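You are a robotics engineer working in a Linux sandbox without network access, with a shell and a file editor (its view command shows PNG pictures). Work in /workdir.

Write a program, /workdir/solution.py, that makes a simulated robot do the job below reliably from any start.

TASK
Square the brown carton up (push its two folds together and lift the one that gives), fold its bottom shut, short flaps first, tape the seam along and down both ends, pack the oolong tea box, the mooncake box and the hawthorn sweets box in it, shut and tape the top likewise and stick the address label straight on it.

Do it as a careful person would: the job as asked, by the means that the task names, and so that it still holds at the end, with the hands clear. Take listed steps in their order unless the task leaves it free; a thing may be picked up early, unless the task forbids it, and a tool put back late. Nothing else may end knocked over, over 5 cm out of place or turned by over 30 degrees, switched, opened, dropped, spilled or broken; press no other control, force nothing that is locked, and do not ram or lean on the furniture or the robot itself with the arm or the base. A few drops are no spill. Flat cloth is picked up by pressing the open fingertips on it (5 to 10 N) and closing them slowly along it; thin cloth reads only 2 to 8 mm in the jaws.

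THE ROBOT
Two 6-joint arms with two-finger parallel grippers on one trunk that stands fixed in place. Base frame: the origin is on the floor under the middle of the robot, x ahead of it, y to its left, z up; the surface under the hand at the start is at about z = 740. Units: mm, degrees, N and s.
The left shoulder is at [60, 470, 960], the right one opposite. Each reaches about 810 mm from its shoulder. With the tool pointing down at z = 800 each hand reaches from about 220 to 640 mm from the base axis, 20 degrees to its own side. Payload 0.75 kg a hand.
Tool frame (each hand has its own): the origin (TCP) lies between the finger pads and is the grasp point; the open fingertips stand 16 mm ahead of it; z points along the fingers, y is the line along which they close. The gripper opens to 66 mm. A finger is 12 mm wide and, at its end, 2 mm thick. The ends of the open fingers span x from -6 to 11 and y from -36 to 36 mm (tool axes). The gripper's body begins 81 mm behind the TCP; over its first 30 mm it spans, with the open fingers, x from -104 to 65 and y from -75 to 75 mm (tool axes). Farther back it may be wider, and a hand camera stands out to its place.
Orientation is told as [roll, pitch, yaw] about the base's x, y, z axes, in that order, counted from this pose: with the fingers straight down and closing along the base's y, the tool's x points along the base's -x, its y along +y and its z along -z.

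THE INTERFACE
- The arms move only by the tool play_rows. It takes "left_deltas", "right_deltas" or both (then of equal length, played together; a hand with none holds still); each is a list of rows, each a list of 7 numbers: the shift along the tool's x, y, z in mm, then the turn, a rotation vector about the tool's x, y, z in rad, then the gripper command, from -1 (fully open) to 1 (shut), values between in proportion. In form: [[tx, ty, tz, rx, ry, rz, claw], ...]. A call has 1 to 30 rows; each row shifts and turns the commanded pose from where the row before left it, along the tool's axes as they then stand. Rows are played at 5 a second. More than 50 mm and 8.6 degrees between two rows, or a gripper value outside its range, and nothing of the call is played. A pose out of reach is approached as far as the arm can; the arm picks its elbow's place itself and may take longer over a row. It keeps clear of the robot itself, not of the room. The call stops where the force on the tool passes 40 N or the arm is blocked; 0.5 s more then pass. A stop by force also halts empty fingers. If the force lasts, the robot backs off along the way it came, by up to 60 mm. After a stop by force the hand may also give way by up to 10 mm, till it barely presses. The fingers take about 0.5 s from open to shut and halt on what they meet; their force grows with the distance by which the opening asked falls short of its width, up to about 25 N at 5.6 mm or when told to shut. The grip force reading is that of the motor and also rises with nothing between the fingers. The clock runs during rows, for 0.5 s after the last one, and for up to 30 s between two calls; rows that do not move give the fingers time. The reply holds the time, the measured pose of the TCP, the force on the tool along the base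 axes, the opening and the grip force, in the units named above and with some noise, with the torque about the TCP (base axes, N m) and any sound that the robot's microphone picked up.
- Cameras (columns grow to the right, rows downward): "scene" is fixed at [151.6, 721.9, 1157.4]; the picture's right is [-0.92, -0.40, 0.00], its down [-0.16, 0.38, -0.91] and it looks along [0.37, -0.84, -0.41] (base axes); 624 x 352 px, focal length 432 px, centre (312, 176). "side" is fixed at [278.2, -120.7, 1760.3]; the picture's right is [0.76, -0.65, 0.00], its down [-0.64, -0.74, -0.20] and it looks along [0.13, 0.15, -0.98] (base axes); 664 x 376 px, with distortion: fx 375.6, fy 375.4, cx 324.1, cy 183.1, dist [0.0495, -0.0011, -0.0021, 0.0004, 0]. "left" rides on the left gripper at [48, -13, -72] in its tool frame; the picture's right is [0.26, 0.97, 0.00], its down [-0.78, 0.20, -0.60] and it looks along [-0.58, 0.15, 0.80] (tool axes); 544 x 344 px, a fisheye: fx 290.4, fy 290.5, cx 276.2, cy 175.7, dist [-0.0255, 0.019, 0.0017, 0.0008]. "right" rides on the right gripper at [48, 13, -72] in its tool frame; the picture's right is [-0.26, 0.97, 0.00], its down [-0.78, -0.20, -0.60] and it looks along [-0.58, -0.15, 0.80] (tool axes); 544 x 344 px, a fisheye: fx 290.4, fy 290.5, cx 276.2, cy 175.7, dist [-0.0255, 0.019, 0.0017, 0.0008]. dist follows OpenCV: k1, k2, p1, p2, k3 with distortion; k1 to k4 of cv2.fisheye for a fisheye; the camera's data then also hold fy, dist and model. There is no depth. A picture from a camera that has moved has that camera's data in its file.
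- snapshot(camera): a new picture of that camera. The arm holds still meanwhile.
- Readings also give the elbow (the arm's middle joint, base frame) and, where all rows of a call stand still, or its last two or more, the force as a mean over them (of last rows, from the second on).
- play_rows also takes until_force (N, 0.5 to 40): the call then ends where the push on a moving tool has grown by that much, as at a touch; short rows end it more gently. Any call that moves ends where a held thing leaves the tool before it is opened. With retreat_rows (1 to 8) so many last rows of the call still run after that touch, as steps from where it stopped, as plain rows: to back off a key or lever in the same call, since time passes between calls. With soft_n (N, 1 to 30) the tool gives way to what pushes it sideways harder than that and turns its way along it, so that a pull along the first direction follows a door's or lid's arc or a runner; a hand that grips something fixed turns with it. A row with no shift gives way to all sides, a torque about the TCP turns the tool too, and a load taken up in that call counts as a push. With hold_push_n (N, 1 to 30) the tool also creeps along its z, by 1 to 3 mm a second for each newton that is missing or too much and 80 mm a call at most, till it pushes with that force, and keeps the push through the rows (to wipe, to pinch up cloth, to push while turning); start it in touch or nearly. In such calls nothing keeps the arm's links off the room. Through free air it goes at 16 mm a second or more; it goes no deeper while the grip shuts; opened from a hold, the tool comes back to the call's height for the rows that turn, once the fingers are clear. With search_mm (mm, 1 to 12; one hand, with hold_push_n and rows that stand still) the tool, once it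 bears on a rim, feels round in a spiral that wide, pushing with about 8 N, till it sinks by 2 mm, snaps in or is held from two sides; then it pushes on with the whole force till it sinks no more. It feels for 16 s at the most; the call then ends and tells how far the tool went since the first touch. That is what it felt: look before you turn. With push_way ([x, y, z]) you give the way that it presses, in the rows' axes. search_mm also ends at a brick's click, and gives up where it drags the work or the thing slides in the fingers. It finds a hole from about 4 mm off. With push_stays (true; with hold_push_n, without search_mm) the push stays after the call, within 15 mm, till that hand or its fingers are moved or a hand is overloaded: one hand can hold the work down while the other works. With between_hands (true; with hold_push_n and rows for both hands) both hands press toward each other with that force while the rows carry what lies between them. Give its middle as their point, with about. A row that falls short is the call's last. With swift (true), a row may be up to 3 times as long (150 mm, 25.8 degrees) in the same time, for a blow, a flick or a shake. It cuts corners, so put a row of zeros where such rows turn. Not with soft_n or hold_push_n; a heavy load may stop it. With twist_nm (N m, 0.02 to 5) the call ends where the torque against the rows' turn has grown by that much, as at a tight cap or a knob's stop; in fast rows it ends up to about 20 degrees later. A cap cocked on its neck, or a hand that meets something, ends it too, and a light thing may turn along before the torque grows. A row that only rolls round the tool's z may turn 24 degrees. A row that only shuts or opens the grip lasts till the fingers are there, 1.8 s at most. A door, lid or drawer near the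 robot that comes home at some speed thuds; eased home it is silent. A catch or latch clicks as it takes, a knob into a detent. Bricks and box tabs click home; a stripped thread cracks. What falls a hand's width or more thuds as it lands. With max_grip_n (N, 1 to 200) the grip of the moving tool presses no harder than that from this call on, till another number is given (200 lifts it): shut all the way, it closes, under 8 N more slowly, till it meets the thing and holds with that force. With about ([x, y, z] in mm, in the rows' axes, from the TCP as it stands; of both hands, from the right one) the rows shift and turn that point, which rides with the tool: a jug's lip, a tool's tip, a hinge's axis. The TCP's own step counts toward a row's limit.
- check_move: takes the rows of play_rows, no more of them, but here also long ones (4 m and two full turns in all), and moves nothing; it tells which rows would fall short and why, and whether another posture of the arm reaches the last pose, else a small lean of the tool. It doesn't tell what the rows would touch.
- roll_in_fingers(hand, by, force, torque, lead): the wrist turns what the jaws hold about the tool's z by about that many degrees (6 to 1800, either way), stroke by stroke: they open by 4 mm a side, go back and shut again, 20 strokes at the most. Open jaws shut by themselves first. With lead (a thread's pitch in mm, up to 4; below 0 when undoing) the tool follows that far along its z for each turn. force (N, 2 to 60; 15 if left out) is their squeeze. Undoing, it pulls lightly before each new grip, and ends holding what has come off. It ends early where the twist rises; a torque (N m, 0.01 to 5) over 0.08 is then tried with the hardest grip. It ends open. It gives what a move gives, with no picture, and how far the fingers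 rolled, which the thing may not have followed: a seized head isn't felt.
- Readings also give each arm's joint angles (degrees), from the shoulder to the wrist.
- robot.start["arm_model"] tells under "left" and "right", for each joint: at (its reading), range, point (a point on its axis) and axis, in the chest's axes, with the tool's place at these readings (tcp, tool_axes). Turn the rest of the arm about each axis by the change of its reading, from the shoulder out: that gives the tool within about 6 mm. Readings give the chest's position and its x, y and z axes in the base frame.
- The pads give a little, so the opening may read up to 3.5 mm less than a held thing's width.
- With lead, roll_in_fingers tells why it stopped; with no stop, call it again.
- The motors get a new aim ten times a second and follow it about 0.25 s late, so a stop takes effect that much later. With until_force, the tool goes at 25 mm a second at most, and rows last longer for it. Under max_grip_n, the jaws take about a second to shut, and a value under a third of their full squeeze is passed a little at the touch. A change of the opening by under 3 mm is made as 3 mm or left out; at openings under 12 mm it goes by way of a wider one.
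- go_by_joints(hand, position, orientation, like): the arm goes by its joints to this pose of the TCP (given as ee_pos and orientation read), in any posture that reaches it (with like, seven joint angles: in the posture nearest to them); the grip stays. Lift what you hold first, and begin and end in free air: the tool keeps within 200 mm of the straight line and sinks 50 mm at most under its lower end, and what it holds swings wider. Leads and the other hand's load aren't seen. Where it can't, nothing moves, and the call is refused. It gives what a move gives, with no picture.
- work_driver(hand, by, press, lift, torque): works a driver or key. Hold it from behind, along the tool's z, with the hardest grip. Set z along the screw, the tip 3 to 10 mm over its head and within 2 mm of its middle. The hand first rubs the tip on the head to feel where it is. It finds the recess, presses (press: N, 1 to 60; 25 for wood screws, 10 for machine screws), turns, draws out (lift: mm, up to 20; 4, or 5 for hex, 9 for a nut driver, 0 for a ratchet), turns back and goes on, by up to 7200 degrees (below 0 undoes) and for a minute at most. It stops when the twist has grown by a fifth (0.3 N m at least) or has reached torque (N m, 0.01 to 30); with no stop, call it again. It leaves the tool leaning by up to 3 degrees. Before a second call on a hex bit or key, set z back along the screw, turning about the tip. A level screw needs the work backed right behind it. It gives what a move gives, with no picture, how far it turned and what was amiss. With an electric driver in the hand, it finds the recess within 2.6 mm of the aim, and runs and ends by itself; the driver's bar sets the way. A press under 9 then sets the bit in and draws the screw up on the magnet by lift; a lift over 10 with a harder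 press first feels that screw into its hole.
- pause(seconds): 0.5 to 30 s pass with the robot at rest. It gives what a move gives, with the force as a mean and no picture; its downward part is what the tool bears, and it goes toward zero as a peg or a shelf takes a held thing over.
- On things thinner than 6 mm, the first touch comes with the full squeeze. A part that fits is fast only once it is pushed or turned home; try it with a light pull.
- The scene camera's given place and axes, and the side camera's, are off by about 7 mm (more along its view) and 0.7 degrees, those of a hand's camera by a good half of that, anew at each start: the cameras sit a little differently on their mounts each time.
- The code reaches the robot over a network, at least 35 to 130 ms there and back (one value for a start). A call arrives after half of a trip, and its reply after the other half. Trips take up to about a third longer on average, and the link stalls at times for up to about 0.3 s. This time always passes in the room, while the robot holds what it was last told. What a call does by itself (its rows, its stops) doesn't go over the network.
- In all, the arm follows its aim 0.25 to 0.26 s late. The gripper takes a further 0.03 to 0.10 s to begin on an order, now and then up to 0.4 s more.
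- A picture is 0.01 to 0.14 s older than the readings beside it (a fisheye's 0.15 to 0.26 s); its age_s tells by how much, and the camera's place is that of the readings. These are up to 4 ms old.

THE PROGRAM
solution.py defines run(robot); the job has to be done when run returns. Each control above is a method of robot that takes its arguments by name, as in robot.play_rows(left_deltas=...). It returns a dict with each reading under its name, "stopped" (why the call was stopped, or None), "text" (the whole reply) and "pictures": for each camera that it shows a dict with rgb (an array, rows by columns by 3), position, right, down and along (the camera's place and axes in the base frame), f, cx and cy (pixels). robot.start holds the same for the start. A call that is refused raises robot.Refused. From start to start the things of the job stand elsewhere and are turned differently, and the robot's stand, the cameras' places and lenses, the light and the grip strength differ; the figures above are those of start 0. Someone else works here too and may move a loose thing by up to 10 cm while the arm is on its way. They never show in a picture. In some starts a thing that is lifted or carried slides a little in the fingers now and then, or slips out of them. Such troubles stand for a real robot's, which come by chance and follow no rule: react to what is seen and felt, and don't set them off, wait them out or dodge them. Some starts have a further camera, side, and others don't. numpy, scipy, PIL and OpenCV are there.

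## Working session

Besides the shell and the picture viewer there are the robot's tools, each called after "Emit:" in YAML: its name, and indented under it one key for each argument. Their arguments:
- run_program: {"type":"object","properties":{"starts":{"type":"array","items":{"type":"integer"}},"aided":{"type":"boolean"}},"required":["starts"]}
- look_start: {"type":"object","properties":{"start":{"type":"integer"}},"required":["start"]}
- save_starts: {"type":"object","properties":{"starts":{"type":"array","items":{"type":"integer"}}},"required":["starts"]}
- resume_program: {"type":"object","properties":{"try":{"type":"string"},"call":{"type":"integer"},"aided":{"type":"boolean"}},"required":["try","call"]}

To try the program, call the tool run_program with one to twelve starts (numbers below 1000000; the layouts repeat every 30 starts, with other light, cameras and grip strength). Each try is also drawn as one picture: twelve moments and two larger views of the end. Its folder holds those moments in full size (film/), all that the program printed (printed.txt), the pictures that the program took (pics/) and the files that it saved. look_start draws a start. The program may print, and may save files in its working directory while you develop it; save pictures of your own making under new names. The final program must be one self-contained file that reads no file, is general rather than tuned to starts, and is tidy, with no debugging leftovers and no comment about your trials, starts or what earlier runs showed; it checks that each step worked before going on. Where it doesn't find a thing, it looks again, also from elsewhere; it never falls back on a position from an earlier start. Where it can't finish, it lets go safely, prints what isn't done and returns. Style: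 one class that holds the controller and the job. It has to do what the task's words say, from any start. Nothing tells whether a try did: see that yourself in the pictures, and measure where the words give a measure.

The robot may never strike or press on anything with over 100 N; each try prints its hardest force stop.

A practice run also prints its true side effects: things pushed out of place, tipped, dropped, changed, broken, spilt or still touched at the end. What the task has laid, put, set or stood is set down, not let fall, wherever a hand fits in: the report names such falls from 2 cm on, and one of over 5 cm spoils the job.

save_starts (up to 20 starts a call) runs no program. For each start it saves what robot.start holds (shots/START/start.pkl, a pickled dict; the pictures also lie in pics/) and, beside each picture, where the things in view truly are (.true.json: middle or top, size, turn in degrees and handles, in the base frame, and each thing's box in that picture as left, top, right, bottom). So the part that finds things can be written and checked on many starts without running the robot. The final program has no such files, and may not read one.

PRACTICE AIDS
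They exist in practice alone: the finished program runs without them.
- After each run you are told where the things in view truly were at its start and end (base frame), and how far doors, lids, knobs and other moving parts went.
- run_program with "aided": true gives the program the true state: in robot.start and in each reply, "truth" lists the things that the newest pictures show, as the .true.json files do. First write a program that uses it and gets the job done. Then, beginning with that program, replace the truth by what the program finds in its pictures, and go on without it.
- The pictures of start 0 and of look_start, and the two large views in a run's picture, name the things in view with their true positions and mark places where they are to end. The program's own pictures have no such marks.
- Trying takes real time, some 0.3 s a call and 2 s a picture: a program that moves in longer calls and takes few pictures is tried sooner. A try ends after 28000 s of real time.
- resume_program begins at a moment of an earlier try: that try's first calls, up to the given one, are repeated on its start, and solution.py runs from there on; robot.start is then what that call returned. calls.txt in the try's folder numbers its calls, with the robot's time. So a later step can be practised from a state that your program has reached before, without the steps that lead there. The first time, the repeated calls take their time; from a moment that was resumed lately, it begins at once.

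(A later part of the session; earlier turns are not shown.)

```bash
mkdir -p /workdir/dev; cd /workdir/dev; cat > geo.py <<'E'
import numpy as np, cv2
from scipy.spatial.transform import Rotation as Rot
R0=np.diag([-1.,1,-1])
def camRT(p):
    return np.array([p['right'],p['down'],p['along']],float).T, np.array(p['position'],float)
def proj(p,X,R=None,t=None):
    if R is None: R,t=camRT(p)
    c=(np.atleast_2d(X)-t)@R
    f=p['f'];fy=p.get('fy',f);m=p.get('model')
    if m=='fisheye':
        r=np.hypot(c[:,0],c[:,1])+1e-9; th=np.arctan2(r,c[:,2]);k=p['dist']
        d=th*(1+k[0]*th**2+k[1]*th**4+k[2]*th**6+k[3]*th**8)
        x,y=c[:,0]/r*d,c[:,1]/r*d
    else:
        x,y=c[:,0]/c[:,2],c[:,1]/c[:,2]
        if m=='radial':
            k1,k2,p1,p2,k3=p['dist'];r2=x*x+y*y;g=1+k1*r2+k2*r2**2+k3*r2**3
            x,y=x*g+2*p1*x*y+p2*(r2+2*x*x),y*g+p1*(r2+2*y*y)+2*p2*x*y
    return np.stack([f*x+p['cx'],fy*y+p['cy']],1)
def pose(r,h):
    return np.array(r[h+'_ee_pos'],float), Rot.from_euler('xyz',r[h+'_orientation'],degrees=True).as_matrix()@R0
def corners(t):
    s=np.array(t['size'])/2; R=Rot.from_euler('z',t['yaw'],degrees=True).as_matrix()
    return np.array([[a,b,c] for a in(-1,1) for b in (-1,1) for c in (-1,1)])*s@R.T+t['centre']
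E
cat > camerr.py <<'E'
from geo import *
import pickle,json
from scipy.optimize import least_squares
np.set_printoptions(precision=1,suppress=True,linewidth=150)
for s in range(30):
    d=pickle.load(open(f'../shots/{s}/start.pkl','rb'))
    for c in ['right','side']:
        p=d['pictures'][c];H,W=p['rgb'].shape[:2]
        T=[t for t in json.load(open(f'../shots/{s}/pics/000_{c}.true.json'))['things'] if 'box' in t and 'centre' in t and 'size' in t and t['name'] in('oolong tea box','mooncake box','hawthorn sweets box','address label','brown carton')]
        T=[t for t in T if t['box'][0]>1 and t['box'][1]>1 and t['box'][2]<W-2 and t['box'][3]<H-2]
        if len(T)<3: continue
        R,t0=camRT(p)
        def res(v):
            Rr=Rot.from_rotvec(np.radians(v[:3])).as_matrix()@R
            o=[]
            for t in T:
                u=proj(p,corners(t),Rr,t0+v[3:]); o+=list(np.r_[u.min(0),u.max(0)]-t['box'])
            return np.r_[o,v[3:]/20]
        r=least_squares(res,np.zeros(6))
        ex=''
        if c!='side':
            P,Q=pose(d,c); Rr=Rot.from_rotvec(np.radians(r.x[:3])).as_matrix()
            ex=('tcp err',t0+r.x[3:]+Rr@(P-t0)-P, P, d[c+'_joint angles'][0])
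        if c!='side' or s<6: print(s,c,len(T),r.x,'rms %.2f'%np.sqrt(np.mean(r.fun**2)),*ex)
E
python3 camerr.py
```

```text
0 side 4 [  -7.1   -7.3    1.8 -148.1  129.1   20.3] rms 6.10
1 side 4 [  3.   -0.5  -2.5  -5.6 -37.6  32.8] rms 7.80
2 right 3 [-3.6  0.9 -2.5  7.1  4.2 -2.1] rms 0.65 tcp err [ 5.2 -2.4 -1.8] [ 379.5 -176.1 1007.7] 42.6
2 side 3 [ -0.    0.9  -0.1  17.2  -1.3 -10.2] rms 1.66
3 right 4 [-11.5   3.5  -0.6  23.1 111.1  -7.6] rms 4.63 tcp err [18.5 96.3 -6.1] [ 267.2 -113.1 1071.7] 59.9
3 side 4 [ 0.4 -0.2 -0.4 -1.3 -5.8  0.5] rms 0.33
4 side 4 [ 0.1  0.3 -0.4  0.   0.6  4.8] rms 0.39
5 right 4 [  5.7  -0.6  -1.  -14.9 -30.6   9.1] rms 5.32 tcp err [-14.4 -24.3   8.6] [ 376.7 -180.6  972.8] 42.4
5 side 4 [-0.2  1.6  1.6 15.2 -0.9 21.1] rms 6.14
6 right 4 [ -6.1  -5.8   3.5 -33.8  10.5 -26.3] rms 5.45 tcp err [-25.9   6.3 -19.4] [ 262.5 -123.1 1079.3] 59.7
8 right 4 [ 0.7 -1.  -4.3  0.1  2.7 -2.8] rms 0.78 tcp err [ 0.3  0.  -2.2] [ 317.  -158.2 1065.6] 50.5
9 right 3 [ 6.6 -0.5 -3.9 -0.2 -3.9 14.3] rms 5.38 tcp err [-0.4  1.2 13.4] [ 378.7 -178.1  979.2] 42.5
10 right 4 [  5.    1.4   3.2  -1.8 -51.4  21.4] rms 7.16 tcp err [ -3.  -42.4  19.4] [ 274.   -94.6 1070.4] 60.3
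11 right 4 [  0.4   0.6   1.5   3.4 -10.2   1. ] rms 0.46 tcp err [ 3.  -8.5  0.5] [ 327.5 -134.  1002.7] 51.5
12 right 3 [ 2.2  2.   1.8  3.4 -7.2 11.6] rms 0.37 tcp err [ 1.1 -2.9  9.5] [ 332.4 -254.4 1065.1] 38.4
13 right 3 [ 3.6  1.4  1.7 -9.8 -9.6 -1.3] rms 0.69 tcp err [-11.2  -3.6  -3.1] [ 308.3 -174.6 1072.7] 50.0
15 right 3 [  2.5   1.2   5.7   0.2 -24.   17.3] rms 1.58 tcp err [ -0.4 -16.1  15.9] [ 369.  -196.5  980.5] 41.5
16 right 3 [  3.4  -0.8   5.6 -10.2  -3.9  -8. ] rms 4.29 tcp err [-8.3  5.2 -7.9] [ 331.7 -124.   981.6] 51.9
17 right 4 [  0.9   2.    1.1   1.9 -17.2  10.9] rms 1.76 tcp err [ -0.4 -15.1   9.1] [ 267.7 -111.3 1072.6] 59.9
18 right 4 [-0.5 -0.   1.6  0.9  7.5  5.2] rms 0.51 tcp err [1.2 8.2 5.4] [ 306.9 -176.2 1063.7] 50.0
19 right 3 [ 1.1  1.9 -0.6  3.9  0.4 14. ] rms 0.57 tcp err [ 1.3  1.3 12.2] [ 311.6 -168.5 1048.7] 50.2
23 right 4 [ 1.9 -1.  -3.8 -8.8 -3.6 -6.5] rms 3.40 tcp err [-8.4 -4.4 -6.1] [ 377.5 -180.3 1010. ] 42.4
24 right 3 [  5.2  -2.4  -0.8 -20.4 -20.9   0.6] rms 2.32 tcp err [-17.6 -15.2   1.7] [ 375.7 -184.  1014.3] 42.2
25 right 3 [ 0.1 -1.2 -2.2 -4.3  5.  -3.1] rms 2.35 tcp err [-3.4  3.3 -2.1] [ 375.2 -185.3  998.3] 42.1
26 right 4 [ -8.3  -7.1   0.  -37.9  28.8 -51.3] rms 9.26 tcp err [-29.7  19.2 -42. ] [ 274.1  -95.  1065.1] 60.3
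27 right 4 [-11.9  -5.8   1.6 -11.1  46.3 -54.5] rms 9.34 tcp err [ -3.8  33.7 -45.2] [ 331.9 -123.1 1034.9] 51.9
29 right 3 [ -4.9  -2.1   1.2  -3.8  40.8 -33.1] rms 4.19 tcp err [ -0.9  35.8 -30. ] [ 312.2 -167.4 1066.8] 50.2
```

```bash
cd /workdir/dev; cat > lib.py <<'E'
import numpy as np, cv2, json, time, pickle, os
from scipy.spatial.transform import Rotation as Rot
from geo import *
np.set_printoptions(precision=1,suppress=True,linewidth=170)
A=lambda *v: np.array(v,float)
def rot(ax,deg):
    ax={'x':A(1,0,0),'y':A(0,1,0),'z':A(0,0,1)}[ax] if isinstance(ax,str) else np.array(ax,float)/np.linalg.norm(ax)
    return Rot.from_rotvec(np.radians(deg)*ax).as_matrix()
def rpy(r,p,y): return Rot.from_euler('xyz',[r,p,y],degrees=True).as_matrix()@R0
def torpy(R): return Rot.from_matrix(R@R0).as_euler('xyz',degrees=True)
def unit(v): v=np.array(v,float); return v/np.linalg.norm(v)
def frame(z,y):
    z=unit(z);y=unit(np.array(y,float)-z*(z@np.array(y,float)));return np.array([np.cross(y,z),y,z]).T
def hd(a): return A(np.cos(np.radians(a)),np.sin(np.radians(a)),0)
UP=A(0,0,1)
SH={'left':A(60,470,960),'right':A(60,-470,960)}
def ik(h,p,R,flip=False):
    """joint angles q1,q2,q4,q5,q6,q7 in the left arm's signs; None out of reach"""
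    w=p-200*R[:,2]-SH[h]; az=np.arctan2(w[1],w[0]); r=np.hypot(w[0],w[1]); d=np.hypot(r,w[2])
    l1,l2=305.94,300.
    if d>l1+l2 or d<60: return None
    a=np.arccos((l1*l1+d*d-l2*l2)/(2*l1*d)); b=np.arccos((l1*l1+l2*l2-d*d)/(2*l1*l2))
    el=np.arctan2(w[2],r)+a
    q2=90-np.degrees(el)-11.31
    pit=np.degrees(np.pi-b-el)
    q4=pit+90-q2
    F=rot('z',np.degrees(az))@rot('y',pit)
    M=F.T@R@np.array([[0,0,-1],[0,1,0],[1,0,0]]).T   # identity where the tool lies along the forearm
    M=F.T@np.array([R[:,2],R[:,1],-R[:,0]]).T
    e=Rot.from_matrix(M).as_euler('XYX',degrees=True)
    if flip or abs(e[0])>120: e=A(e[0]-180*np.sign(e[0]),-e[1],e[2]-180*np.sign(e[2]))
    return A(-np.degrees(az),q2,q4,-e[0],e[1],-e[2],d)
def rows_between(p0,Q0,p1,Q1,n):
    rv=Rot.from_matrix(Q0.T@Q1).as_rotvec()/n; dR=Rot.from_rotvec(rv).as_matrix(); out=[];Q=Q0
    for i in range(n):
        out.append(np.r_[Q.T@(p1-p0)/n,rv]); Q=Q@dR
    return out
class Bot:
    def __init__(s,robot):
        s.robot=robot; s.r=robot.start; s.n=0; s.truth={}
        s.cmd={h:pose(s.r,h) for h in SH}; s.claw={h:-1. for h in SH}
        for h in SH: s.claw[h]=float(np.clip(1-s.r[h+'_width']/33,-1,1))
        if os.path.exists('/workdir/dev/resume.pkl') and s.r['clock']>0:
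            st=pickle.load(open('/workdir/dev/resume.pkl','rb'))
            s.cmd,s.claw,s.truth,s.n=st['cmd'],st['claw'],st['truth'],st['n']; s.log=st.get('log',{}); s.mem=st.get('mem',{})
        else: s.log={}; s.mem={}
        s.take(s.r,False)
    def take(s,r,count=True):
        if 'left_ee_pos' in r: s.r=r
        for t in r.get('truth',[]): s.truth[t['name']]=t
        if count: s.n+=1
    def save(s):
        os.makedirs('st',exist_ok=True)
        pickle.dump(dict(cmd=s.cmd,claw=s.claw,truth=s.truth,n=s.n,mem=s.mem),open(f'st/{s.n}.pkl','wb'))
    def at(s,h): return pose(s.r,h)
    def force(s,h): return np.array(s.r.get(h+'_mean force',s.r[h+'_wrist_force']))
    def show(s,tag='',hs=('left','right')):
        print(f'#{s.n} t={s.r["clock"]} {tag}',('STOP '+s.r['stopped']) if s.r.get('stopped') else '', s.r.get('sound',''))
        for h in hs:
            p,Q=s.at(h); print('   ',h[0],p,torpy(Q),'lag',p-s.cmd[h][0],'F',s.force(h),'w',s.r[h+'_width'],s.r[h+'_gripper_force'])
    def path(s,speed=200,turn=35,tag='',quiet=False,**kw):
        """left= / right= lists of (p,Q,claw); None keeps"""
        hs=[h for h in SH if h in kw]; W={h:kw.pop(h) for h in hs}
        rows={h:[] for h in hs}; poses={h:[] for h in hs}; cur={h:(*s.cmd[h],s.claw[h]) for h in hs}
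        for k in range(len(W[hs[0]])):
            nxt={};n=1
            for h in hs:
                w=list(W[h][k])+[None]*3
                nxt[h]=tuple(cur[h][i] if w[i] is None else w[i] for i in range(3))
                n=max(n,np.linalg.norm(nxt[h][0]-cur[h][0])/(speed/5),np.degrees(Rot.from_matrix(cur[h][1].T@nxt[h][1]).magnitude())/(turn/5))
            n=int(np.ceil(n-1e-6))
            for h in hs:
                p,Q=cur[h][:2]
                for i,row in enumerate(rows_between(*cur[h][:2],*nxt[h][:2],n)):
                    c=cur[h][2]+(nxt[h][2]-cur[h][2])*(i+1)/n
                    rows[h].append([float(v) for v in row]+[float(c)])
                    p=p+Q@row[:3];Q=Q@Rot.from_rotvec(row[3:]).as_matrix(); poses[h].append((p,Q,c))
            cur=nxt
        N=len(rows[hs[0]])
        for i in range(0,N,30):
            before={h:(s.cmd[h],s.at(h)) for h in hs}
            r=s.robot.play_rows(**{h+'_deltas':rows[h][i:i+30] for h in hs},**kw); s.take(r)
            odd=[l for l in r['text'].split('\n') if not l.startswith(('left_','right_','clock','chest','left joints','right joints'))]
            if odd: print('      !!',odd)
            for h in hs:
                p,Q,c=poses[h][min(i+30,N)-1]; s.cmd[h]=(p,Q); s.claw[h]=c
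                if r['stopped']: s.cmd[h]=s.at(h)
            s.save()
            if r['stopped']: break
        if not quiet: s.show(tag,hs)
        return s.r['stopped']
    def go(s,h,p=None,Q=None,c=None,**kw): return s.path(**{h:[(None if p is None else np.array(p,float),Q,c)]},**kw)
    def by(s,h,d,**kw): return s.go(h,s.cmd[h][0]+np.array(d,float),**kw)
    def settle(s,h,p,Q=None,n=2,**kw):
        for i in range(n):
            a,B=s.at(h); e=np.array(p)-a
            Qn=None if Q is None else Q@B.T@s.cmd[h][1]
            if np.linalg.norm(e)<1.5 and (Q is None or np.degrees(Rot.from_matrix(Q@B.T).magnitude())<.7): break
            s.go(h,s.cmd[h][0]+e,Qn,**kw)
    def joints(s,h,p,Q,**kw):
        r=s.robot.go_by_joints(hand=h,position=[float(v) for v in p],orientation=[float(v) for v in torpy(Q)],**kw); s.take(r); s.cmd[h]=(np.array(p,float),Q); s.save(); s.show('joints',[h])
    def pause(s,t): s.take(s.robot.pause(seconds=t)); s.save()
    def snap(s,c,name=None,k=1):
        r=s.robot.snapshot(camera=c); s.take(r); s.save(); p=r['pictures'][c]
        if name: cv2.imwrite(name+'.png',cv2.resize(p['rgb'][...,::-1],None,fx=k,fy=k,interpolation=cv2.INTER_CUBIC))
        return p
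    def tell(s,*keys):
        for n,t in s.truth.items():
            if any(k in n for k in keys): print('      T',n.replace('brown carton ',''),t.get('centre',t.get('top')),*[f'{k}={t[k]}' for k in('yaw','tilt','now','foot_top_z') if k in t])
E
cat > t.py <<'E'
from lib import *
d=pickle.load(open('../shots/0/start.pkl','rb'))
for h in SH: print(ik(h,*pose(d,h)),d[h+'_joint angles'])
E
python3 t.py
cd ..; cat > solution.py <<'E'
import sys; sys.path.insert(0,'/workdir/dev')
from lib import *
def aim(b,h,cam,target,up):
    # put the hand's camera at cam looking at target
    s=1 if h=='left' else -1
    C=np.array([[0.26*s,0.966,0],[-0.78,0.2*s,-0.594],[-0.574,0.154*s,0.804]]).T
    z=unit(np.array(target)-cam); x=unit(np.cross(z,up)); y=np.cross(z,x)
    Q=Rot.from_matrix(np.array([x,y,z]).T@C.T).as_matrix()
    return np.array(cam)-Q@A(48,-13*s,-72),Q
def run(robot):
    b=Bot(robot)
    b.go('left',[540,330,1000])
    b.go('left',[600,400,900]); b.snap('left','gun1',2)
    b.go('left',[660,400,850]); b.snap('left','gun2',2)
    b.go('left',[520,400,850]); b.snap('left','gun3',2)
    b.go('left',[620,470,830],rpy(0,0,-90)); b.snap('left','gun4',2)
    b.go('left',[640,290,880],rpy(0,0,0));
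    b.go('left',[640,300,790],rpy(0,0,90)); b.snap('left','gun5',2)
    b.go('left',[560,250,950],rpy(0,0,0));
    b.go('left',[560,150,980],rpy(0,-30,-20)); b.snap('left','leaf1',2)
    b.go('left',[580,60,940],rpy(0,-30,-30)); b.snap('left','leaf2',2)
    b.go('right',[460,-330,850],rpy(0,0,-30)); b.snap('right','feed1',2)
    b.go('right',[440,-310,800],rpy(0,-30,-30)); b.snap('right','feed2',2)
    for h in SH: print(ik(h,*b.at(h)),b.r[h+'_joint angles'])
    b.tell('gun','label','leaf')
E
```

```text
[ 51.8  16.1  75.3   0.   89.2  51.7 513.8] [51.8, 16.3, 0.0, 75.2, 0.1, 89.2, 51.6]
[-25.6  13.9  87.6   0.2  79.1 -25.7 476.7] [25.7, 14.0, 0.0, 87.5, -0.2, 79.1, 25.7]
```

Emit:
run_program:
  starts: [0]
  aided: true

```text
start 0: the program ran to its end; ended at 27 s after 21 calls; force stops 0; side effects: none; picture: runs/004_start0/film.png
truly, at the start (base frame, mm): brown carton middle [423.0, 168.0, 742.0], turned -26.0 degrees; oolong tea box middle [332.0, -155.0, 760.0], turned 71.0 degrees; brown carton inside top [404.0, 128.0, 813.0], turned -26.0 degrees; mooncake box middle [454.0, -150.0, 758.0], turned 154.0 degrees; hawthorn sweets box middle [347.0, -350.0, 756.0], turned 99.0 degrees; address label middle [519.0, -364.0, 815.0], turned -120.0 degrees; label feeder middle [541.0, -377.0, 777.0], turned -120.0 degrees; brown carton left bottom flap middle [360.0, 108.0, 748.0], turned to 0.0 degrees (shut 90.0, open 0.0); brown carton left wall middle [396.0, 181.0, 748.0], turned to 2.0 degrees (shut 90.0, open 0.0); brown carton front bottom flap middle [385.0, 91.0, 742.0], turned to 0.0 degrees (shut 90.0, open 0.0); brown carton left top flap middle [433.0, 255.0, 748.0], turned to 0.0 degrees (shut 90.0, open 0.0);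 brown carton front top flap middle [462.0, 245.0, 742.0], turned to 0.0 degrees (shut 90.0, open 0.0); brown carton back bottom flap middle [510.0, 28.0, 751.0], turned to 0.0 degrees (shut 90.0, open 0.0); brown carton back wall middle [549.0, 106.0, 751.0], turned to 178.0 degrees (shut 90.0, open 0.0); brown carton right bottom flap middle [539.0, 18.0, 744.0], turned to -0.0 degrees (shut 90.0, open 0.0); brown carton back top flap middle [587.0, 183.0, 751.0], turned to 0.0 degrees (shut 90.0, open 0.0)
truly, at the end (base frame, mm): brown carton middle [423.0, 168.0, 742.0], turned -26.0 degrees; oolong tea box middle [332.0, -155.0, 760.0], turned 71.0 degrees; brown carton inside top [404.0, 128.0, 813.0], turned -26.0 degrees; mooncake box middle [454.0, -150.0, 758.0], turned 154.0 degrees; hawthorn sweets box middle [347.0, -350.0, 756.0], turned 99.0 degrees; address label middle [519.0, -364.0, 815.0], turned -120.0 degrees; label feeder middle [541.0, -377.0, 777.0], turned -120.0 degrees; brown carton back wall middle [549.0, 106.0, 751.0], turned to 178.0 degrees (shut 90.0, open 0.0); brown carton back bottom flap middle [510.0, 28.0, 751.0], turned to 0.0 degrees (shut 90.0, open 0.0); brown carton back top flap middle [587.0, 183.0, 751.0], turned to 0.0 degrees (shut 90.0, open 0.0); brown carton front bottom flap middle [385.0, 91.0, 742.0], turned to 0.0 degrees (shut 90.0, open 0.0); brown carton left wall middle [396.0, 181.0, 748.0], turned to 2.0 degrees (shut 90.0, open 0.0); brown carton left bottom flap middle [360.0, 108.0, 748.0], turned to 0.0 degrees (shut 90.0, open 0.0); brown carton front top flap middle [462.0, 245.0, 742.0], turned to 0.0 degrees (shut 90.0, open 0.0); brown carton left top flap middle [433.0, 255.0, 748.0], turned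 to 0.0 degrees (shut 90.0, open 0.0); leaflet middle [813.0, 30.0, 873.0], turned -95.0 degrees
truly, parts that move: brown carton left bottom flap turns from 90 (shut) to 0 (open) degrees: 0 at the start, 0 to 0 on the way, 0 at the end; brown carton left wall turns from 90 (shut) to 0 (open) degrees: 2 at the start, 2 to 2 on the way, 2 at the end; brown carton front bottom flap turns from 90 (shut) to 0 (open) degrees: 0 at the start, 0 to 0 on the way, 0 at the end; brown carton left top flap turns from 90 (shut) to 0 (open) degrees: 0 at the start, 0 to 0 on the way, 0 at the end; brown carton front top flap turns from 90 (shut) to 0 (open) degrees: 0 at the start, 0 to 0 on the way, 0 at the end; brown carton back bottom flap turns from 90 (shut) to 0 (open) degrees: 0 at the start, 0 to 0 on the way, 0 at the end; brown carton back wall turns from 90 (shut) to 0 (open) degrees: 178 at the start, 178 to 178 on the way, 178 at the end; brown carton right bottom flap turns from 90 (shut) to 0 (open) degrees: -0 at the start, -0 to -0 on the way, -0 at the end
#1 t=2.2   
    l [ 537.   329.2 1001.1] [-0.1  0.4  0. ] lag [-3.  -0.8  1.1] F [-6.9  3.3 -2.5] w 66.1 0.0
#2 t=3.6   
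    l [597.  397.  901.9] [-0.1  1.  -0.1] lag [-3.  -3.   1.9] F [-8.   1.4 -1. ] w 66.1 0.1
      !! ['left hand out of reach, approached as far as the arm can: row 2 (row 2: joint 2 at its end (1 is at the shoulder); short by 11.0 mm and 0.0 degrees)']
#4 t=5.1   
    l [653.7 395.4 867.1] [-0.3 -0.7  0. ] lag [-6.3 -4.6 17.1] F [-6.2  0.4  3.1] w 66.1 0.1
#6 t=7.0   
    l [513.3 397.6 844.2] [ 0.   1.8 -0.2] lag [-6.7 -2.4 -5.8] F [ 4.1 -1.2 -0.4] w 66.1 0.1
#8 t=10.3   
    l [608.9 465.4 834.9] [ -0.1  -0.8 -89.9] lag [-11.1  -4.6   4.9] F [-7.9  0.   0.3] w 66.1 0.0
      !! ['left hand out of reach, approached as far as the arm can: row 13 (row 13: the arm is stretched; short by 14.0 mm and 6.0 degrees)']
#10 t=13.9   
    l [627.2 302.6 879.7] [-0.5  0.7 -6.7] lag [-12.8  12.6  -0.3] F [-2.9  1.8  2.2] w 66.1 0.1
#11 t=17.1   
    l [625.3 308.6 780. ] [ 1.3  0.5 82.8] lag [-14.7   8.6 -10. ] F [ 7.6 -1.9 -0.4] w 66.1 0.1
#13 t=20.5   
    l [546.2 271.7 935.2] [-0.2  1.7 -6. ] lag [-13.8  21.7 -14.8] F [ 7.9 -3.4 -0.2] w 66.1 0.1
#14 t=22.3   
    l [533.8 173.3 966.6] [ -0.4 -28.  -25.9] lag [-26.2  23.3 -13.4] F [ 6.7 -4.3  1.1] w 66.1 0.1
#16 t=23.7   
    l [540.9  85.1 944.3] [ -0.3 -30.1 -36.2] lag [-39.1  25.1   4.3] F [-5.9  4.2 -1.3] w 66.1 0.1
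#18 t=25.5   
    r [ 461.9 -326.5  858.7] [  0.7  -0.4 -29.6] lag [1.9 3.5 8.7] F [1.7 0.9 1.4] w 66.1 0.1
#20 t=27.3   
    r [ 444.3 -308.5  808.4] [  1.  -30.2 -31.3] lag [4.3 1.5 8.4] F [1.4 0.8 2.1] w 66.1 0.1
[ 39.1  35.2  65.   -1.3  49.7   3.3 540.7] [39.1, 35.4, 0.0, 64.8, -1.4, 49.8, 3.3]
[ -35.4   23.1  117.4   49.8   36.6 -106.6  364.4] [35.4, 23.2, 0.0, 117.3, -49.8, 36.5, 106.6]
      T address label [519.0, -364.0, 815.0] yaw=-120.0 tilt=0 foot_top_z=[814.0, 816.0]
      T label feeder [541.0, -377.0, 777.0] yaw=-120.0 tilt=0 foot_top_z=[740.0, 815.0]
      T red tape gun [564.0, 393.0, 769.0] yaw=-11.0 tilt=0 foot_top_z=[740.0, 798.0]
      T leaflet [813.0, 30.0, 873.0] yaw=-95.0 tilt=0 foot_top_z=[740.0, 1005.0]
```

```bash
cd /workdir; cat > dev/mont.py <<'E'
import sys,cv2,numpy as np
out,cols,w=sys.argv[1],int(sys.argv[2]),int(sys.argv[3]); ims=[]
for f in sys.argv[4:]:
    im=cv2.imread(f); im=cv2.resize(im,(w,int(im.shape[0]*w/im.shape[1])),interpolation=cv2.INTER_CUBIC if w>im.shape[1] else cv2.INTER_AREA)
    cv2.putText(im,f.split('/')[-1][:-4],(4,16),0,0.5,(0,255,255),1); ims.append(im)
H=max(i.shape[0] for i in ims); ims=[np.pad(i,((0,H-i.shape[0]),(0,0),(0,0))) for i in ims]
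while len(ims)%cols: ims.append(np.zeros_like(ims[0]))
cv2.imwrite(out,np.vstack([np.hstack(ims[i:i+cols]) for i in range(0,len(ims),cols)]))
E
R=runs/004_start0; python3 dev/mont.py v/m.png 2 900 $R/gun?.png $R/leaf1.png $R/feed?.png
```

```text
(no output)
```

View /workdir/v/m.png

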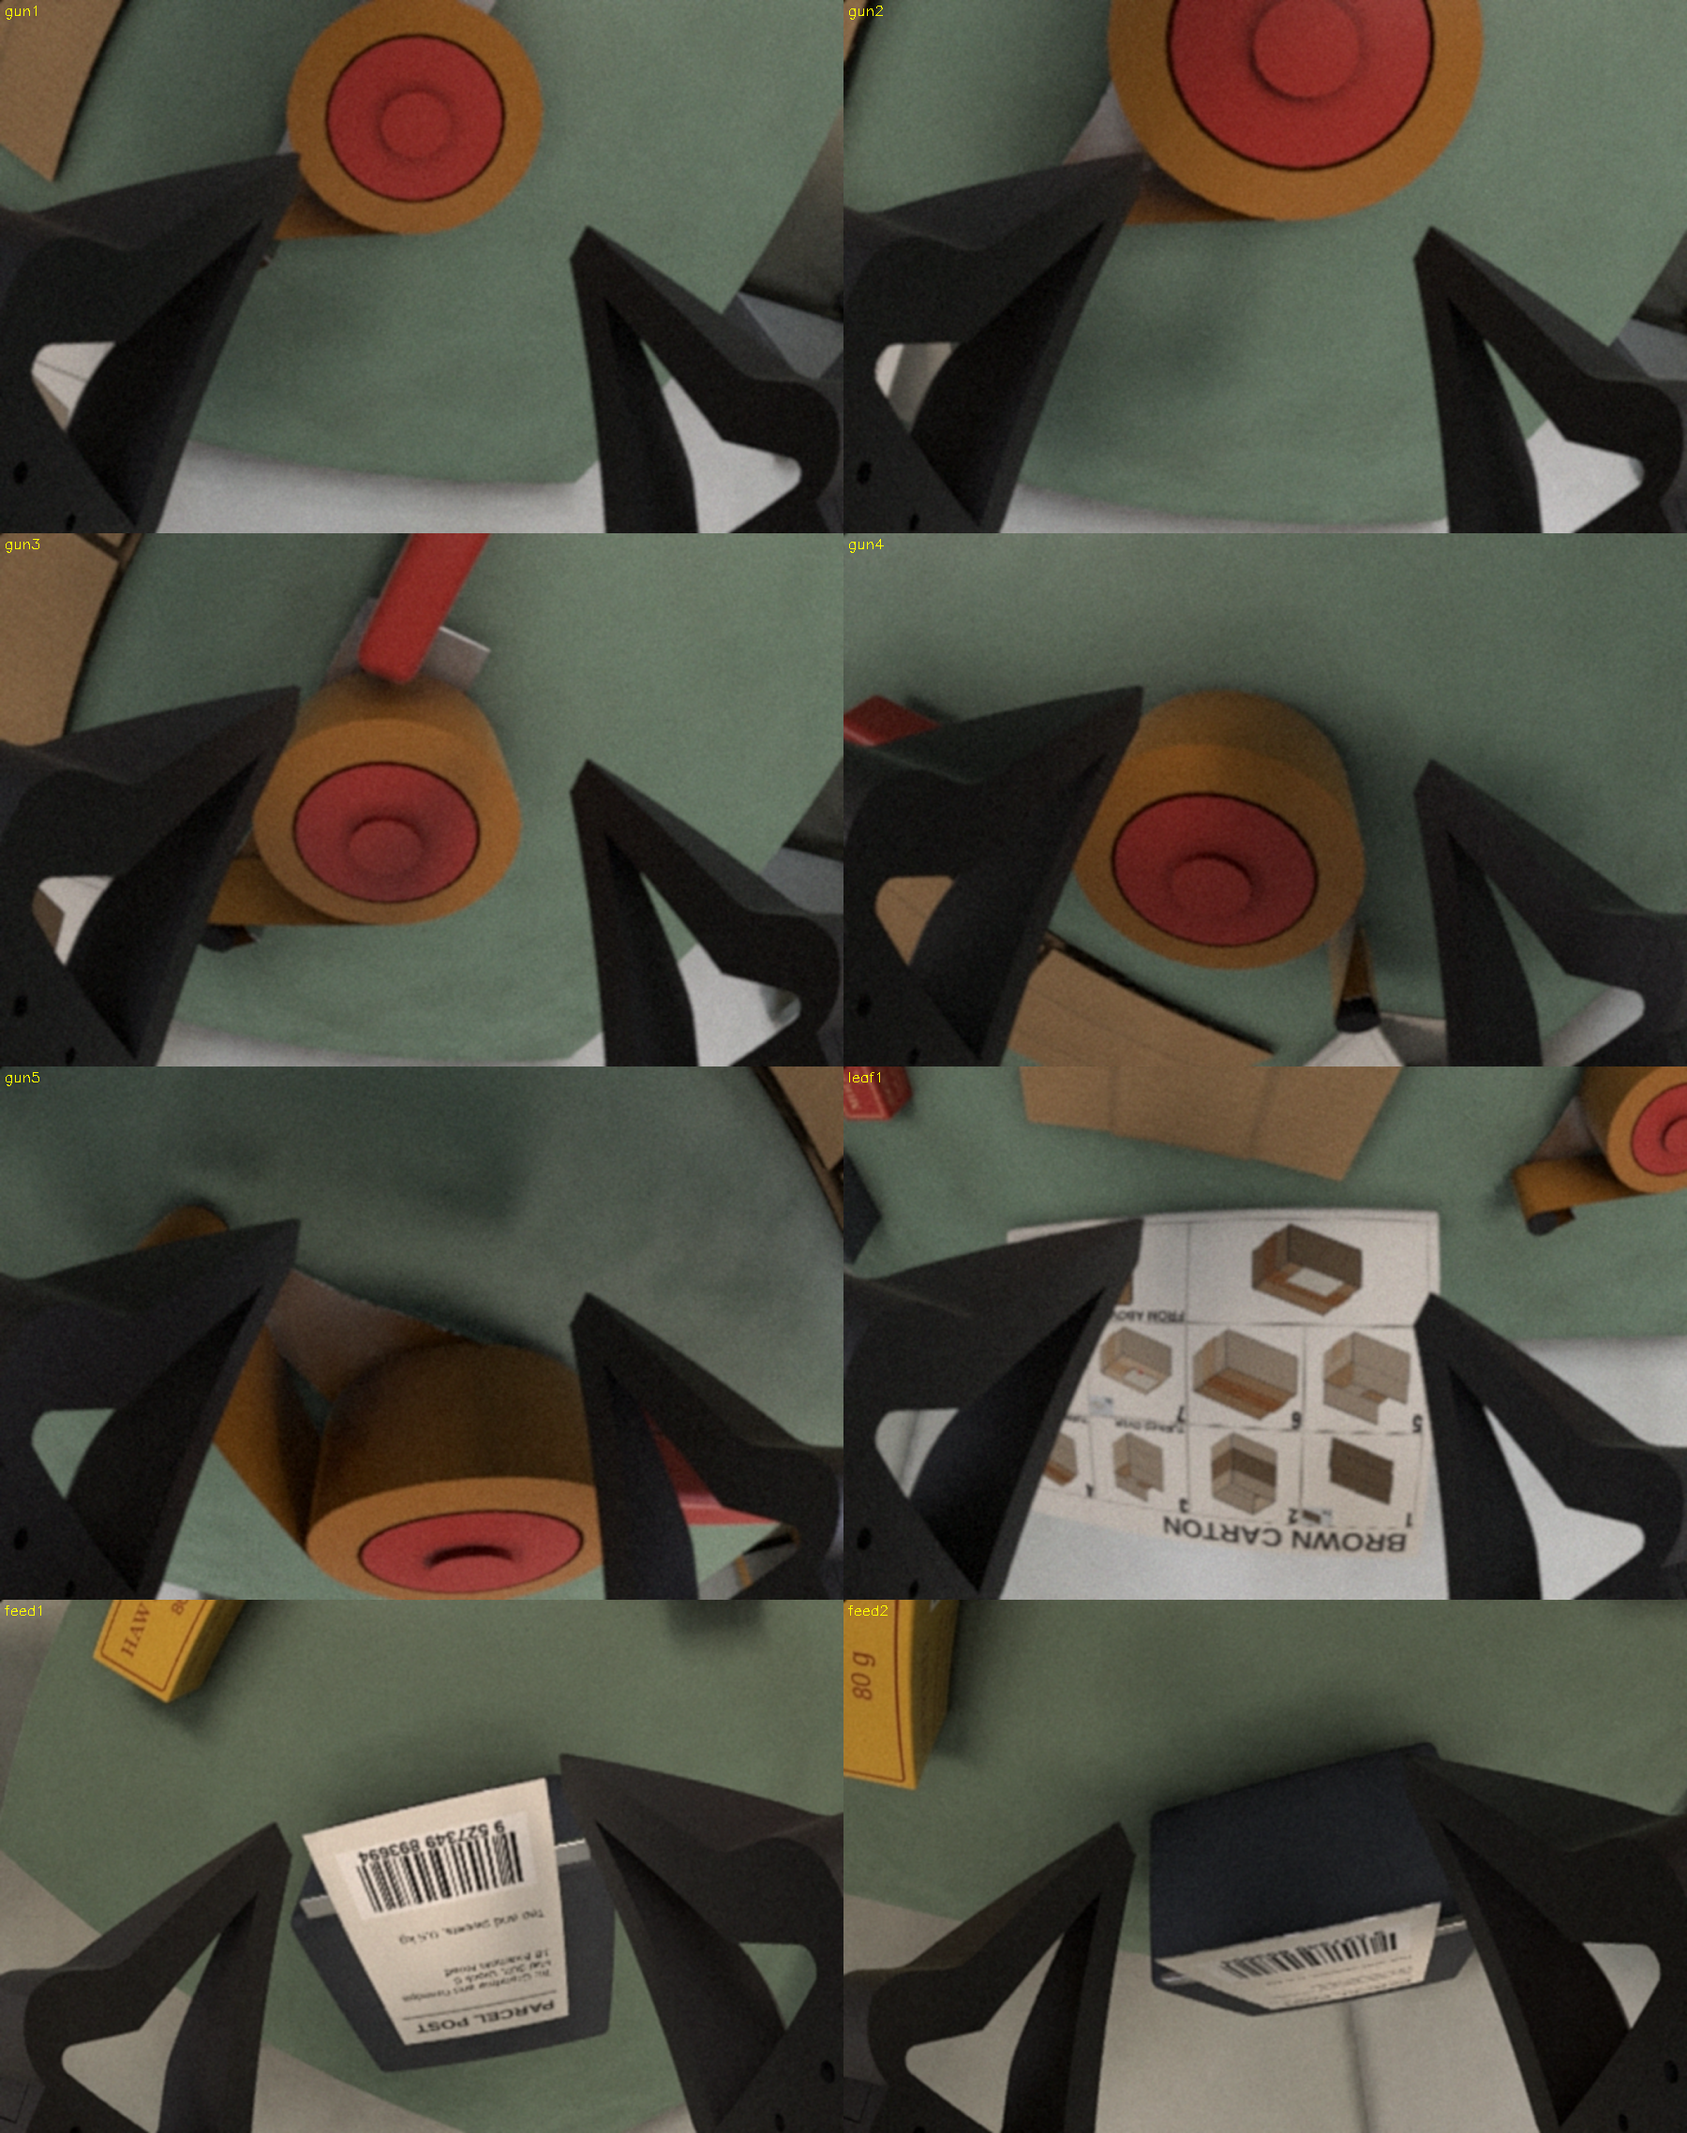

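```bash
cd /workdir; cat > solution.py <<'E'
import sys; sys.path.insert(0,'/workdir/dev')
from lib import *
def run(robot):
    b=Bot(robot)
    c=A(415,170,740)
    QL=frame(A(0,-1,-1),A(1,0,0)); QR=frame(A(0,1,-1),A(-1,0,0))
    print(torpy(QL),torpy(QR))
    QL=frame(A(0,-1,-1),A(1,0,0)); QR=frame(A(0,1,-1),A(-1,0,0))
    tip=lambda p,Q: np.array(p,float)-16*Q[:,2]
    for h,p,Q in(('left',A(415,285,745),QL),('right',A(415,-85,745),QR),('right',A(415,90,860),QR)): print(ik(h,p,Q))
    b.path(left=[(tip([415,290,830],QL),QL,-1)],right=[(tip([415,-90,830],QR),QR,-1)])
    b.snap('left','l0'); b.snap('right','r0')
    b.go('left',tip([415,285,730],QL),until_force=5,speed=100)
    b.go('right',tip([415,-85,730],QR),until_force=5,speed=100)
    b.snap('left','l1'); b.snap('right','r1')
    for i in range(5):
        b.by('right',[0,12,0],speed=40); b.show('',['left']); b.tell('left wall')
    b.snap('scene','s1')
E
rm -f dev/resume.pkl
```

```text
(no output)
```

Emit:
run_program:
  starts: [13]
  aided: true

```text
start 13: the program ran to its end; ended at 17 s after 13 calls; force stops 0; side effects: parcel back is still touched; picture: runs/005_start13/film.png
truly, at the start (base frame, mm): brown carton middle [415.0, 170.0, 742.0], turned -90.0 degrees; oolong tea box middle [303.0, -147.0, 760.0], turned -143.0 degrees; brown carton inside top [370.0, 170.0, 813.0], turned -90.0 degrees; mooncake box middle [432.0, -288.0, 758.0], turned 20.0 degrees; hawthorn sweets box middle [292.0, -296.0, 756.0], turned 145.0 degrees; address label middle [550.0, -230.0, 815.0], turned -90.0 degrees; brown carton left wall middle [415.0, 200.0, 748.0], turned to 2.0 degrees (shut 90.0, open 0.0); brown carton left bottom flap middle [333.0, 200.0, 748.0],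 turned to 0.0 degrees (shut 90.0, open 0.0); brown carton front bottom flap middle [329.0, 170.0, 742.0], turned to 0.0 degrees (shut 90.0, open 0.0); brown carton back wall middle [415.0, 30.0, 751.0], turned to 178.0 degrees (shut 90.0, open 0.0); brown carton left top flap middle [497.0, 200.0, 748.0], turned to 0.0 degrees (shut 90.0, open 0.0); brown carton front top flap middle [501.0, 170.0, 742.0], turned to 0.0 degrees (shut 90.0, open 0.0); brown carton back bottom flap middle [329.0, 30.0, 751.0], turned to 0.0 degrees (shut 90.0, open 0.0); brown carton back top flap middle [501.0, 30.0, 751.0], turned to 0.0 degrees (shut 90.0, open 0.0); brown carton right bottom flap middle [333.0, 0.0, 744.0], turned to -0.0 degrees (shut 90.0, open 0.0); red tape gun middle [444.0, 434.0, 769.0], turned 10.0 degrees
truly, at the end (base frame, mm): brown carton middle [423.0, 209.0, 742.0], turned -92.0 degrees; oolong tea box middle [303.0, -147.0, 760.0], turned -143.0 degrees; brown carton inside top [378.0, 210.0, 814.0], turned -92.0 degrees; mooncake box middle [432.0, -288.0, 758.0], turned 20.0 degrees; hawthorn sweets box middle [292.0, -296.0, 756.0], turned 145.0 degrees; address label middle [550.0, -230.0, 815.0], turned -90.0 degrees; brown carton left wall middle [424.0, 239.0, 749.0], turned to 2.0 degrees (shut 90.0, open 0.0); brown carton right wall middle [417.0, 39.0, 744.0], turned to 2.0 degrees (shut 90.0, open 0.0); brown carton left bottom flap middle [342.0, 241.0, 749.0], turned to 0.0 degrees (shut 90.0, open 0.0); brown carton right top flap middle [500.0, 36.0, 744.0], turned to -0.0 degrees (shut 90.0, open 0.0); brown carton left top flap middle [506.0, 236.0, 749.0], turned to 0.0 degrees (shut 90.0, open 0.0); brown carton back wall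 middle [418.0, 69.0, 750.0], turned to 178.0 degrees (shut 90.0, open 0.0); brown carton front bottom flap middle [337.0, 212.0, 742.0], turned to -0.0 degrees (shut 90.0, open 0.0); brown carton right bottom flap middle [335.0, 41.0, 744.0], turned to -0.0 degrees (shut 90.0, open 0.0); brown carton front top flap middle [509.0, 206.0, 742.0], turned to -0.0 degrees (shut 90.0, open 0.0); brown carton back top flap middle [505.0, 66.0, 750.0], turned to 0.0 degrees (shut 90.0, open 0.0)
truly, parts that move: brown carton left wall turns from 90 (shut) to 0 (open) degrees: 2 at the start, 2 to 2 on the way, 2 at the end; brown carton left bottom flap turns from 90 (shut) to 0 (open) degrees: 0 at the start, 0 to 0 on the way, 0 at the end; brown carton front bottom flap turns from 90 (shut) to 0 (open) degrees: 0 at the start, 0 to 0 on the way, -0 at the end; brown carton back wall turns from 90 (shut) to 0 (open) degrees: 178 at the start, 178 to 178 on the way, 178 at the end; brown carton left top flap turns from 90 (shut) to 0 (open) degrees: 0 at the start, 0 to 0 on the way, 0 at the end; brown carton front top flap turns from 90 (shut) to 0 (open) degrees: 0 at the start, 0 to 0 on the way, -0 at the end; brown carton back bottom flap turns from 90 (shut) to 0 (open) degrees: 0 at the start, 0 to 0 on the way, 0 at the end; brown carton back top flap turns from 90 (shut) to 0 (open) degrees: 0 at the start, 0 to 0 on the way, 0 at the end
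6.2 125.  436.8]
[-49.7  49.9  60.8 -44.1  41.1  67.1 550.4]
#1 t=3.6   
    l [411.7 299.  846.2] [  0.2 -45.6 -90.1] lag [-3.3 -2.3  4.9] F [-3.7  0.5  1. ] w 66.0 0.1
    r [ 413.6 -101.1  844.1] [ -0.7 -44.9  90.5] lag [-1.4  0.2  2.8] F [-3.4 -2.4  1.7] w 66.0 0.0
      !! ["stopped in row 6 (left hand): the force on the tool changed by as much as was asked; the commanded pose now lies on the row's line, as far along as the tool got"]
#4 t=7.7  STOP stopped in row 6 (left hand): the force on the tool changed by as much as was asked; the commanded pose now lies on the row's line, as far along as the tool got 
    l [415.9 294.9 773.1] [  0.1 -45.6 -89.8] lag [0. 0. 0.] F [ 1.1 -2.   5.4] w 66.0 0.1
      !! ["stopped in row 6 (right hand): the force on the tool changed by as much as was asked; the commanded pose now lies on the row's line, as far along as the tool got"]
#5 t=12.6  STOP stopped in row 6 (right hand): the force on the tool changed by as much as was asked; the commanded pose now lies on the row's line, as far along as the tool got 
    r [414.5 -96.  752.6] [  0.2 -45.3  89.5] lag [0. 0. 0.] F [1.4 0.3 2.2] w 65.8 0.0
#8 t=13.6   
    r [415.2 -84.6 757.3] [ -0.8 -45.4  90.8] lag [ 0.7 -0.6  4.7] F [-3.  -3.   1.5] w 66.0 0.1
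#8 t=13.6   
    l [415.4 295.  773.1] [  0.  -45.5 -90. ] lag [-0.5  0.1  0. ] F [-0.9 -0.1 -0.4] w 66.0 0.0
      T left wall [415.0, 200.0, 748.0] now=2.0
#9 t=14.6   
    r [416.5 -72.4 758.7] [ -0.9 -45.4  90.9] lag [ 2.  -0.4  6.1] F [-2.6 -2.1  2.1] w 66.0 0.0
#9 t=14.6   
    l [415.5 295.  773.1] [  0.  -45.5 -90. ] lag [-0.4  0.1  0. ] F [-0.6  0.3 -0.3] w 66.0 0.1
      T left wall [416.0, 204.0, 748.0] now=2.0
#10 t=15.5   
    r [416.5 -61.1 759.4] [ -0.9 -45.4  90.9] lag [ 2.  -1.1  6.8] F [-2.9 -2.7  2.4] w 66.0 0.0
#10 t=15.5   
    l [415.5 295.  773.2] [  0.  -45.5 -90. ] lag [-0.4  0.1  0.1] F [-0.6 -0.4 -0.6] w 66.0 0.1
      T left wall [419.0, 214.0, 748.0] now=2.0
#11 t=16.5   
    r [416.1 -49.  758.7] [ -0.9 -45.3  90.9] lag [ 1.6 -1.   6.1] F [-3.2 -2.6  1.3] w 66.0 0.1
#11 t=16.5   
    l [415.6 295.  773.2] [  0.  -45.5 -90.1] lag [-0.3  0.1  0.1] F [-0.4 -0.7 -0.7] w 66.0 0.0
      T left wall [422.0, 226.0, 749.0] now=2.0
#12 t=17.4   
    r [417.6 -36.4 758.8] [ -0.9 -45.4  90.8] lag [ 3.1 -0.4  6.2] F [-3.3 -4.2  2.2] w 66.0 0.1
#12 t=17.4   
    l [415.6 295.  773.2] [  0.  -45.5 -90.1] lag [-0.3  0.1  0.1] F [-1.3  0.2  0.1] w 66.0 0.0
      T left wall [424.0, 239.0, 749.0] now=2.0
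```

```bash
cd /workdir; python3 - <<'E'
s=open('dev/lib.py').read()
s=s.replace("""            if odd: print('      !!',odd)""","""            if odd: print('      !!',[o[:230] for o in odd])""").replace("""('STOP '+s.r['stopped'])""","""'STOP'""")
s=s.replace("""    def tell(s,*keys):""","""    def ang(s):
        T=s.truth; c=T.get('brown carton',{})
        print('      T',c.get('centre'),c.get('yaw'),c.get('tilt'),' '.join(''.join(w[0] if w!='back' else 'k' for w in n.split()[2:] if w!='flap')+'=%d'%t['now'] for n,t in sorted(T.items()) if 'now' in t))
    def tell(s,*keys):""")
open('dev/lib.py','w').write(s)
E
cat > solution.py <<'E'
import sys; sys.path.insert(0,'/workdir/dev')
from lib import *
def run(robot):
    b=Bot(robot)
    QL=frame(A(0,-1,-1),A(1,0,0)); QR=frame(A(0,1,-1),A(-1,0,0))
    tip=lambda p,Q: np.array(p,float)-16*Q[:,2]
    b.path(left=[(tip([415,290,830],QL),QL,-1),(tip([415,285,760],QL),)],right=[(tip([415,-90,830],QR),QR,-1),(tip([415,-85,760],QR),)])
    for z in (745,735,725):
        b.path(left=[(tip([415,282,z],QL),)],right=[(tip([415,-82,z],QR),)],speed=50)
    b.snap('left','l1'); b.snap('right','r1')
    for i in range(6):
        b.by('right',[0,10,0],speed=40); b.show('',['left']); b.ang()
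    b.snap('scene','s1');b.snap('left','l2'); b.snap('right','r2')
E
rm -f dev/resume.pkl
```

```text
(no output)
```

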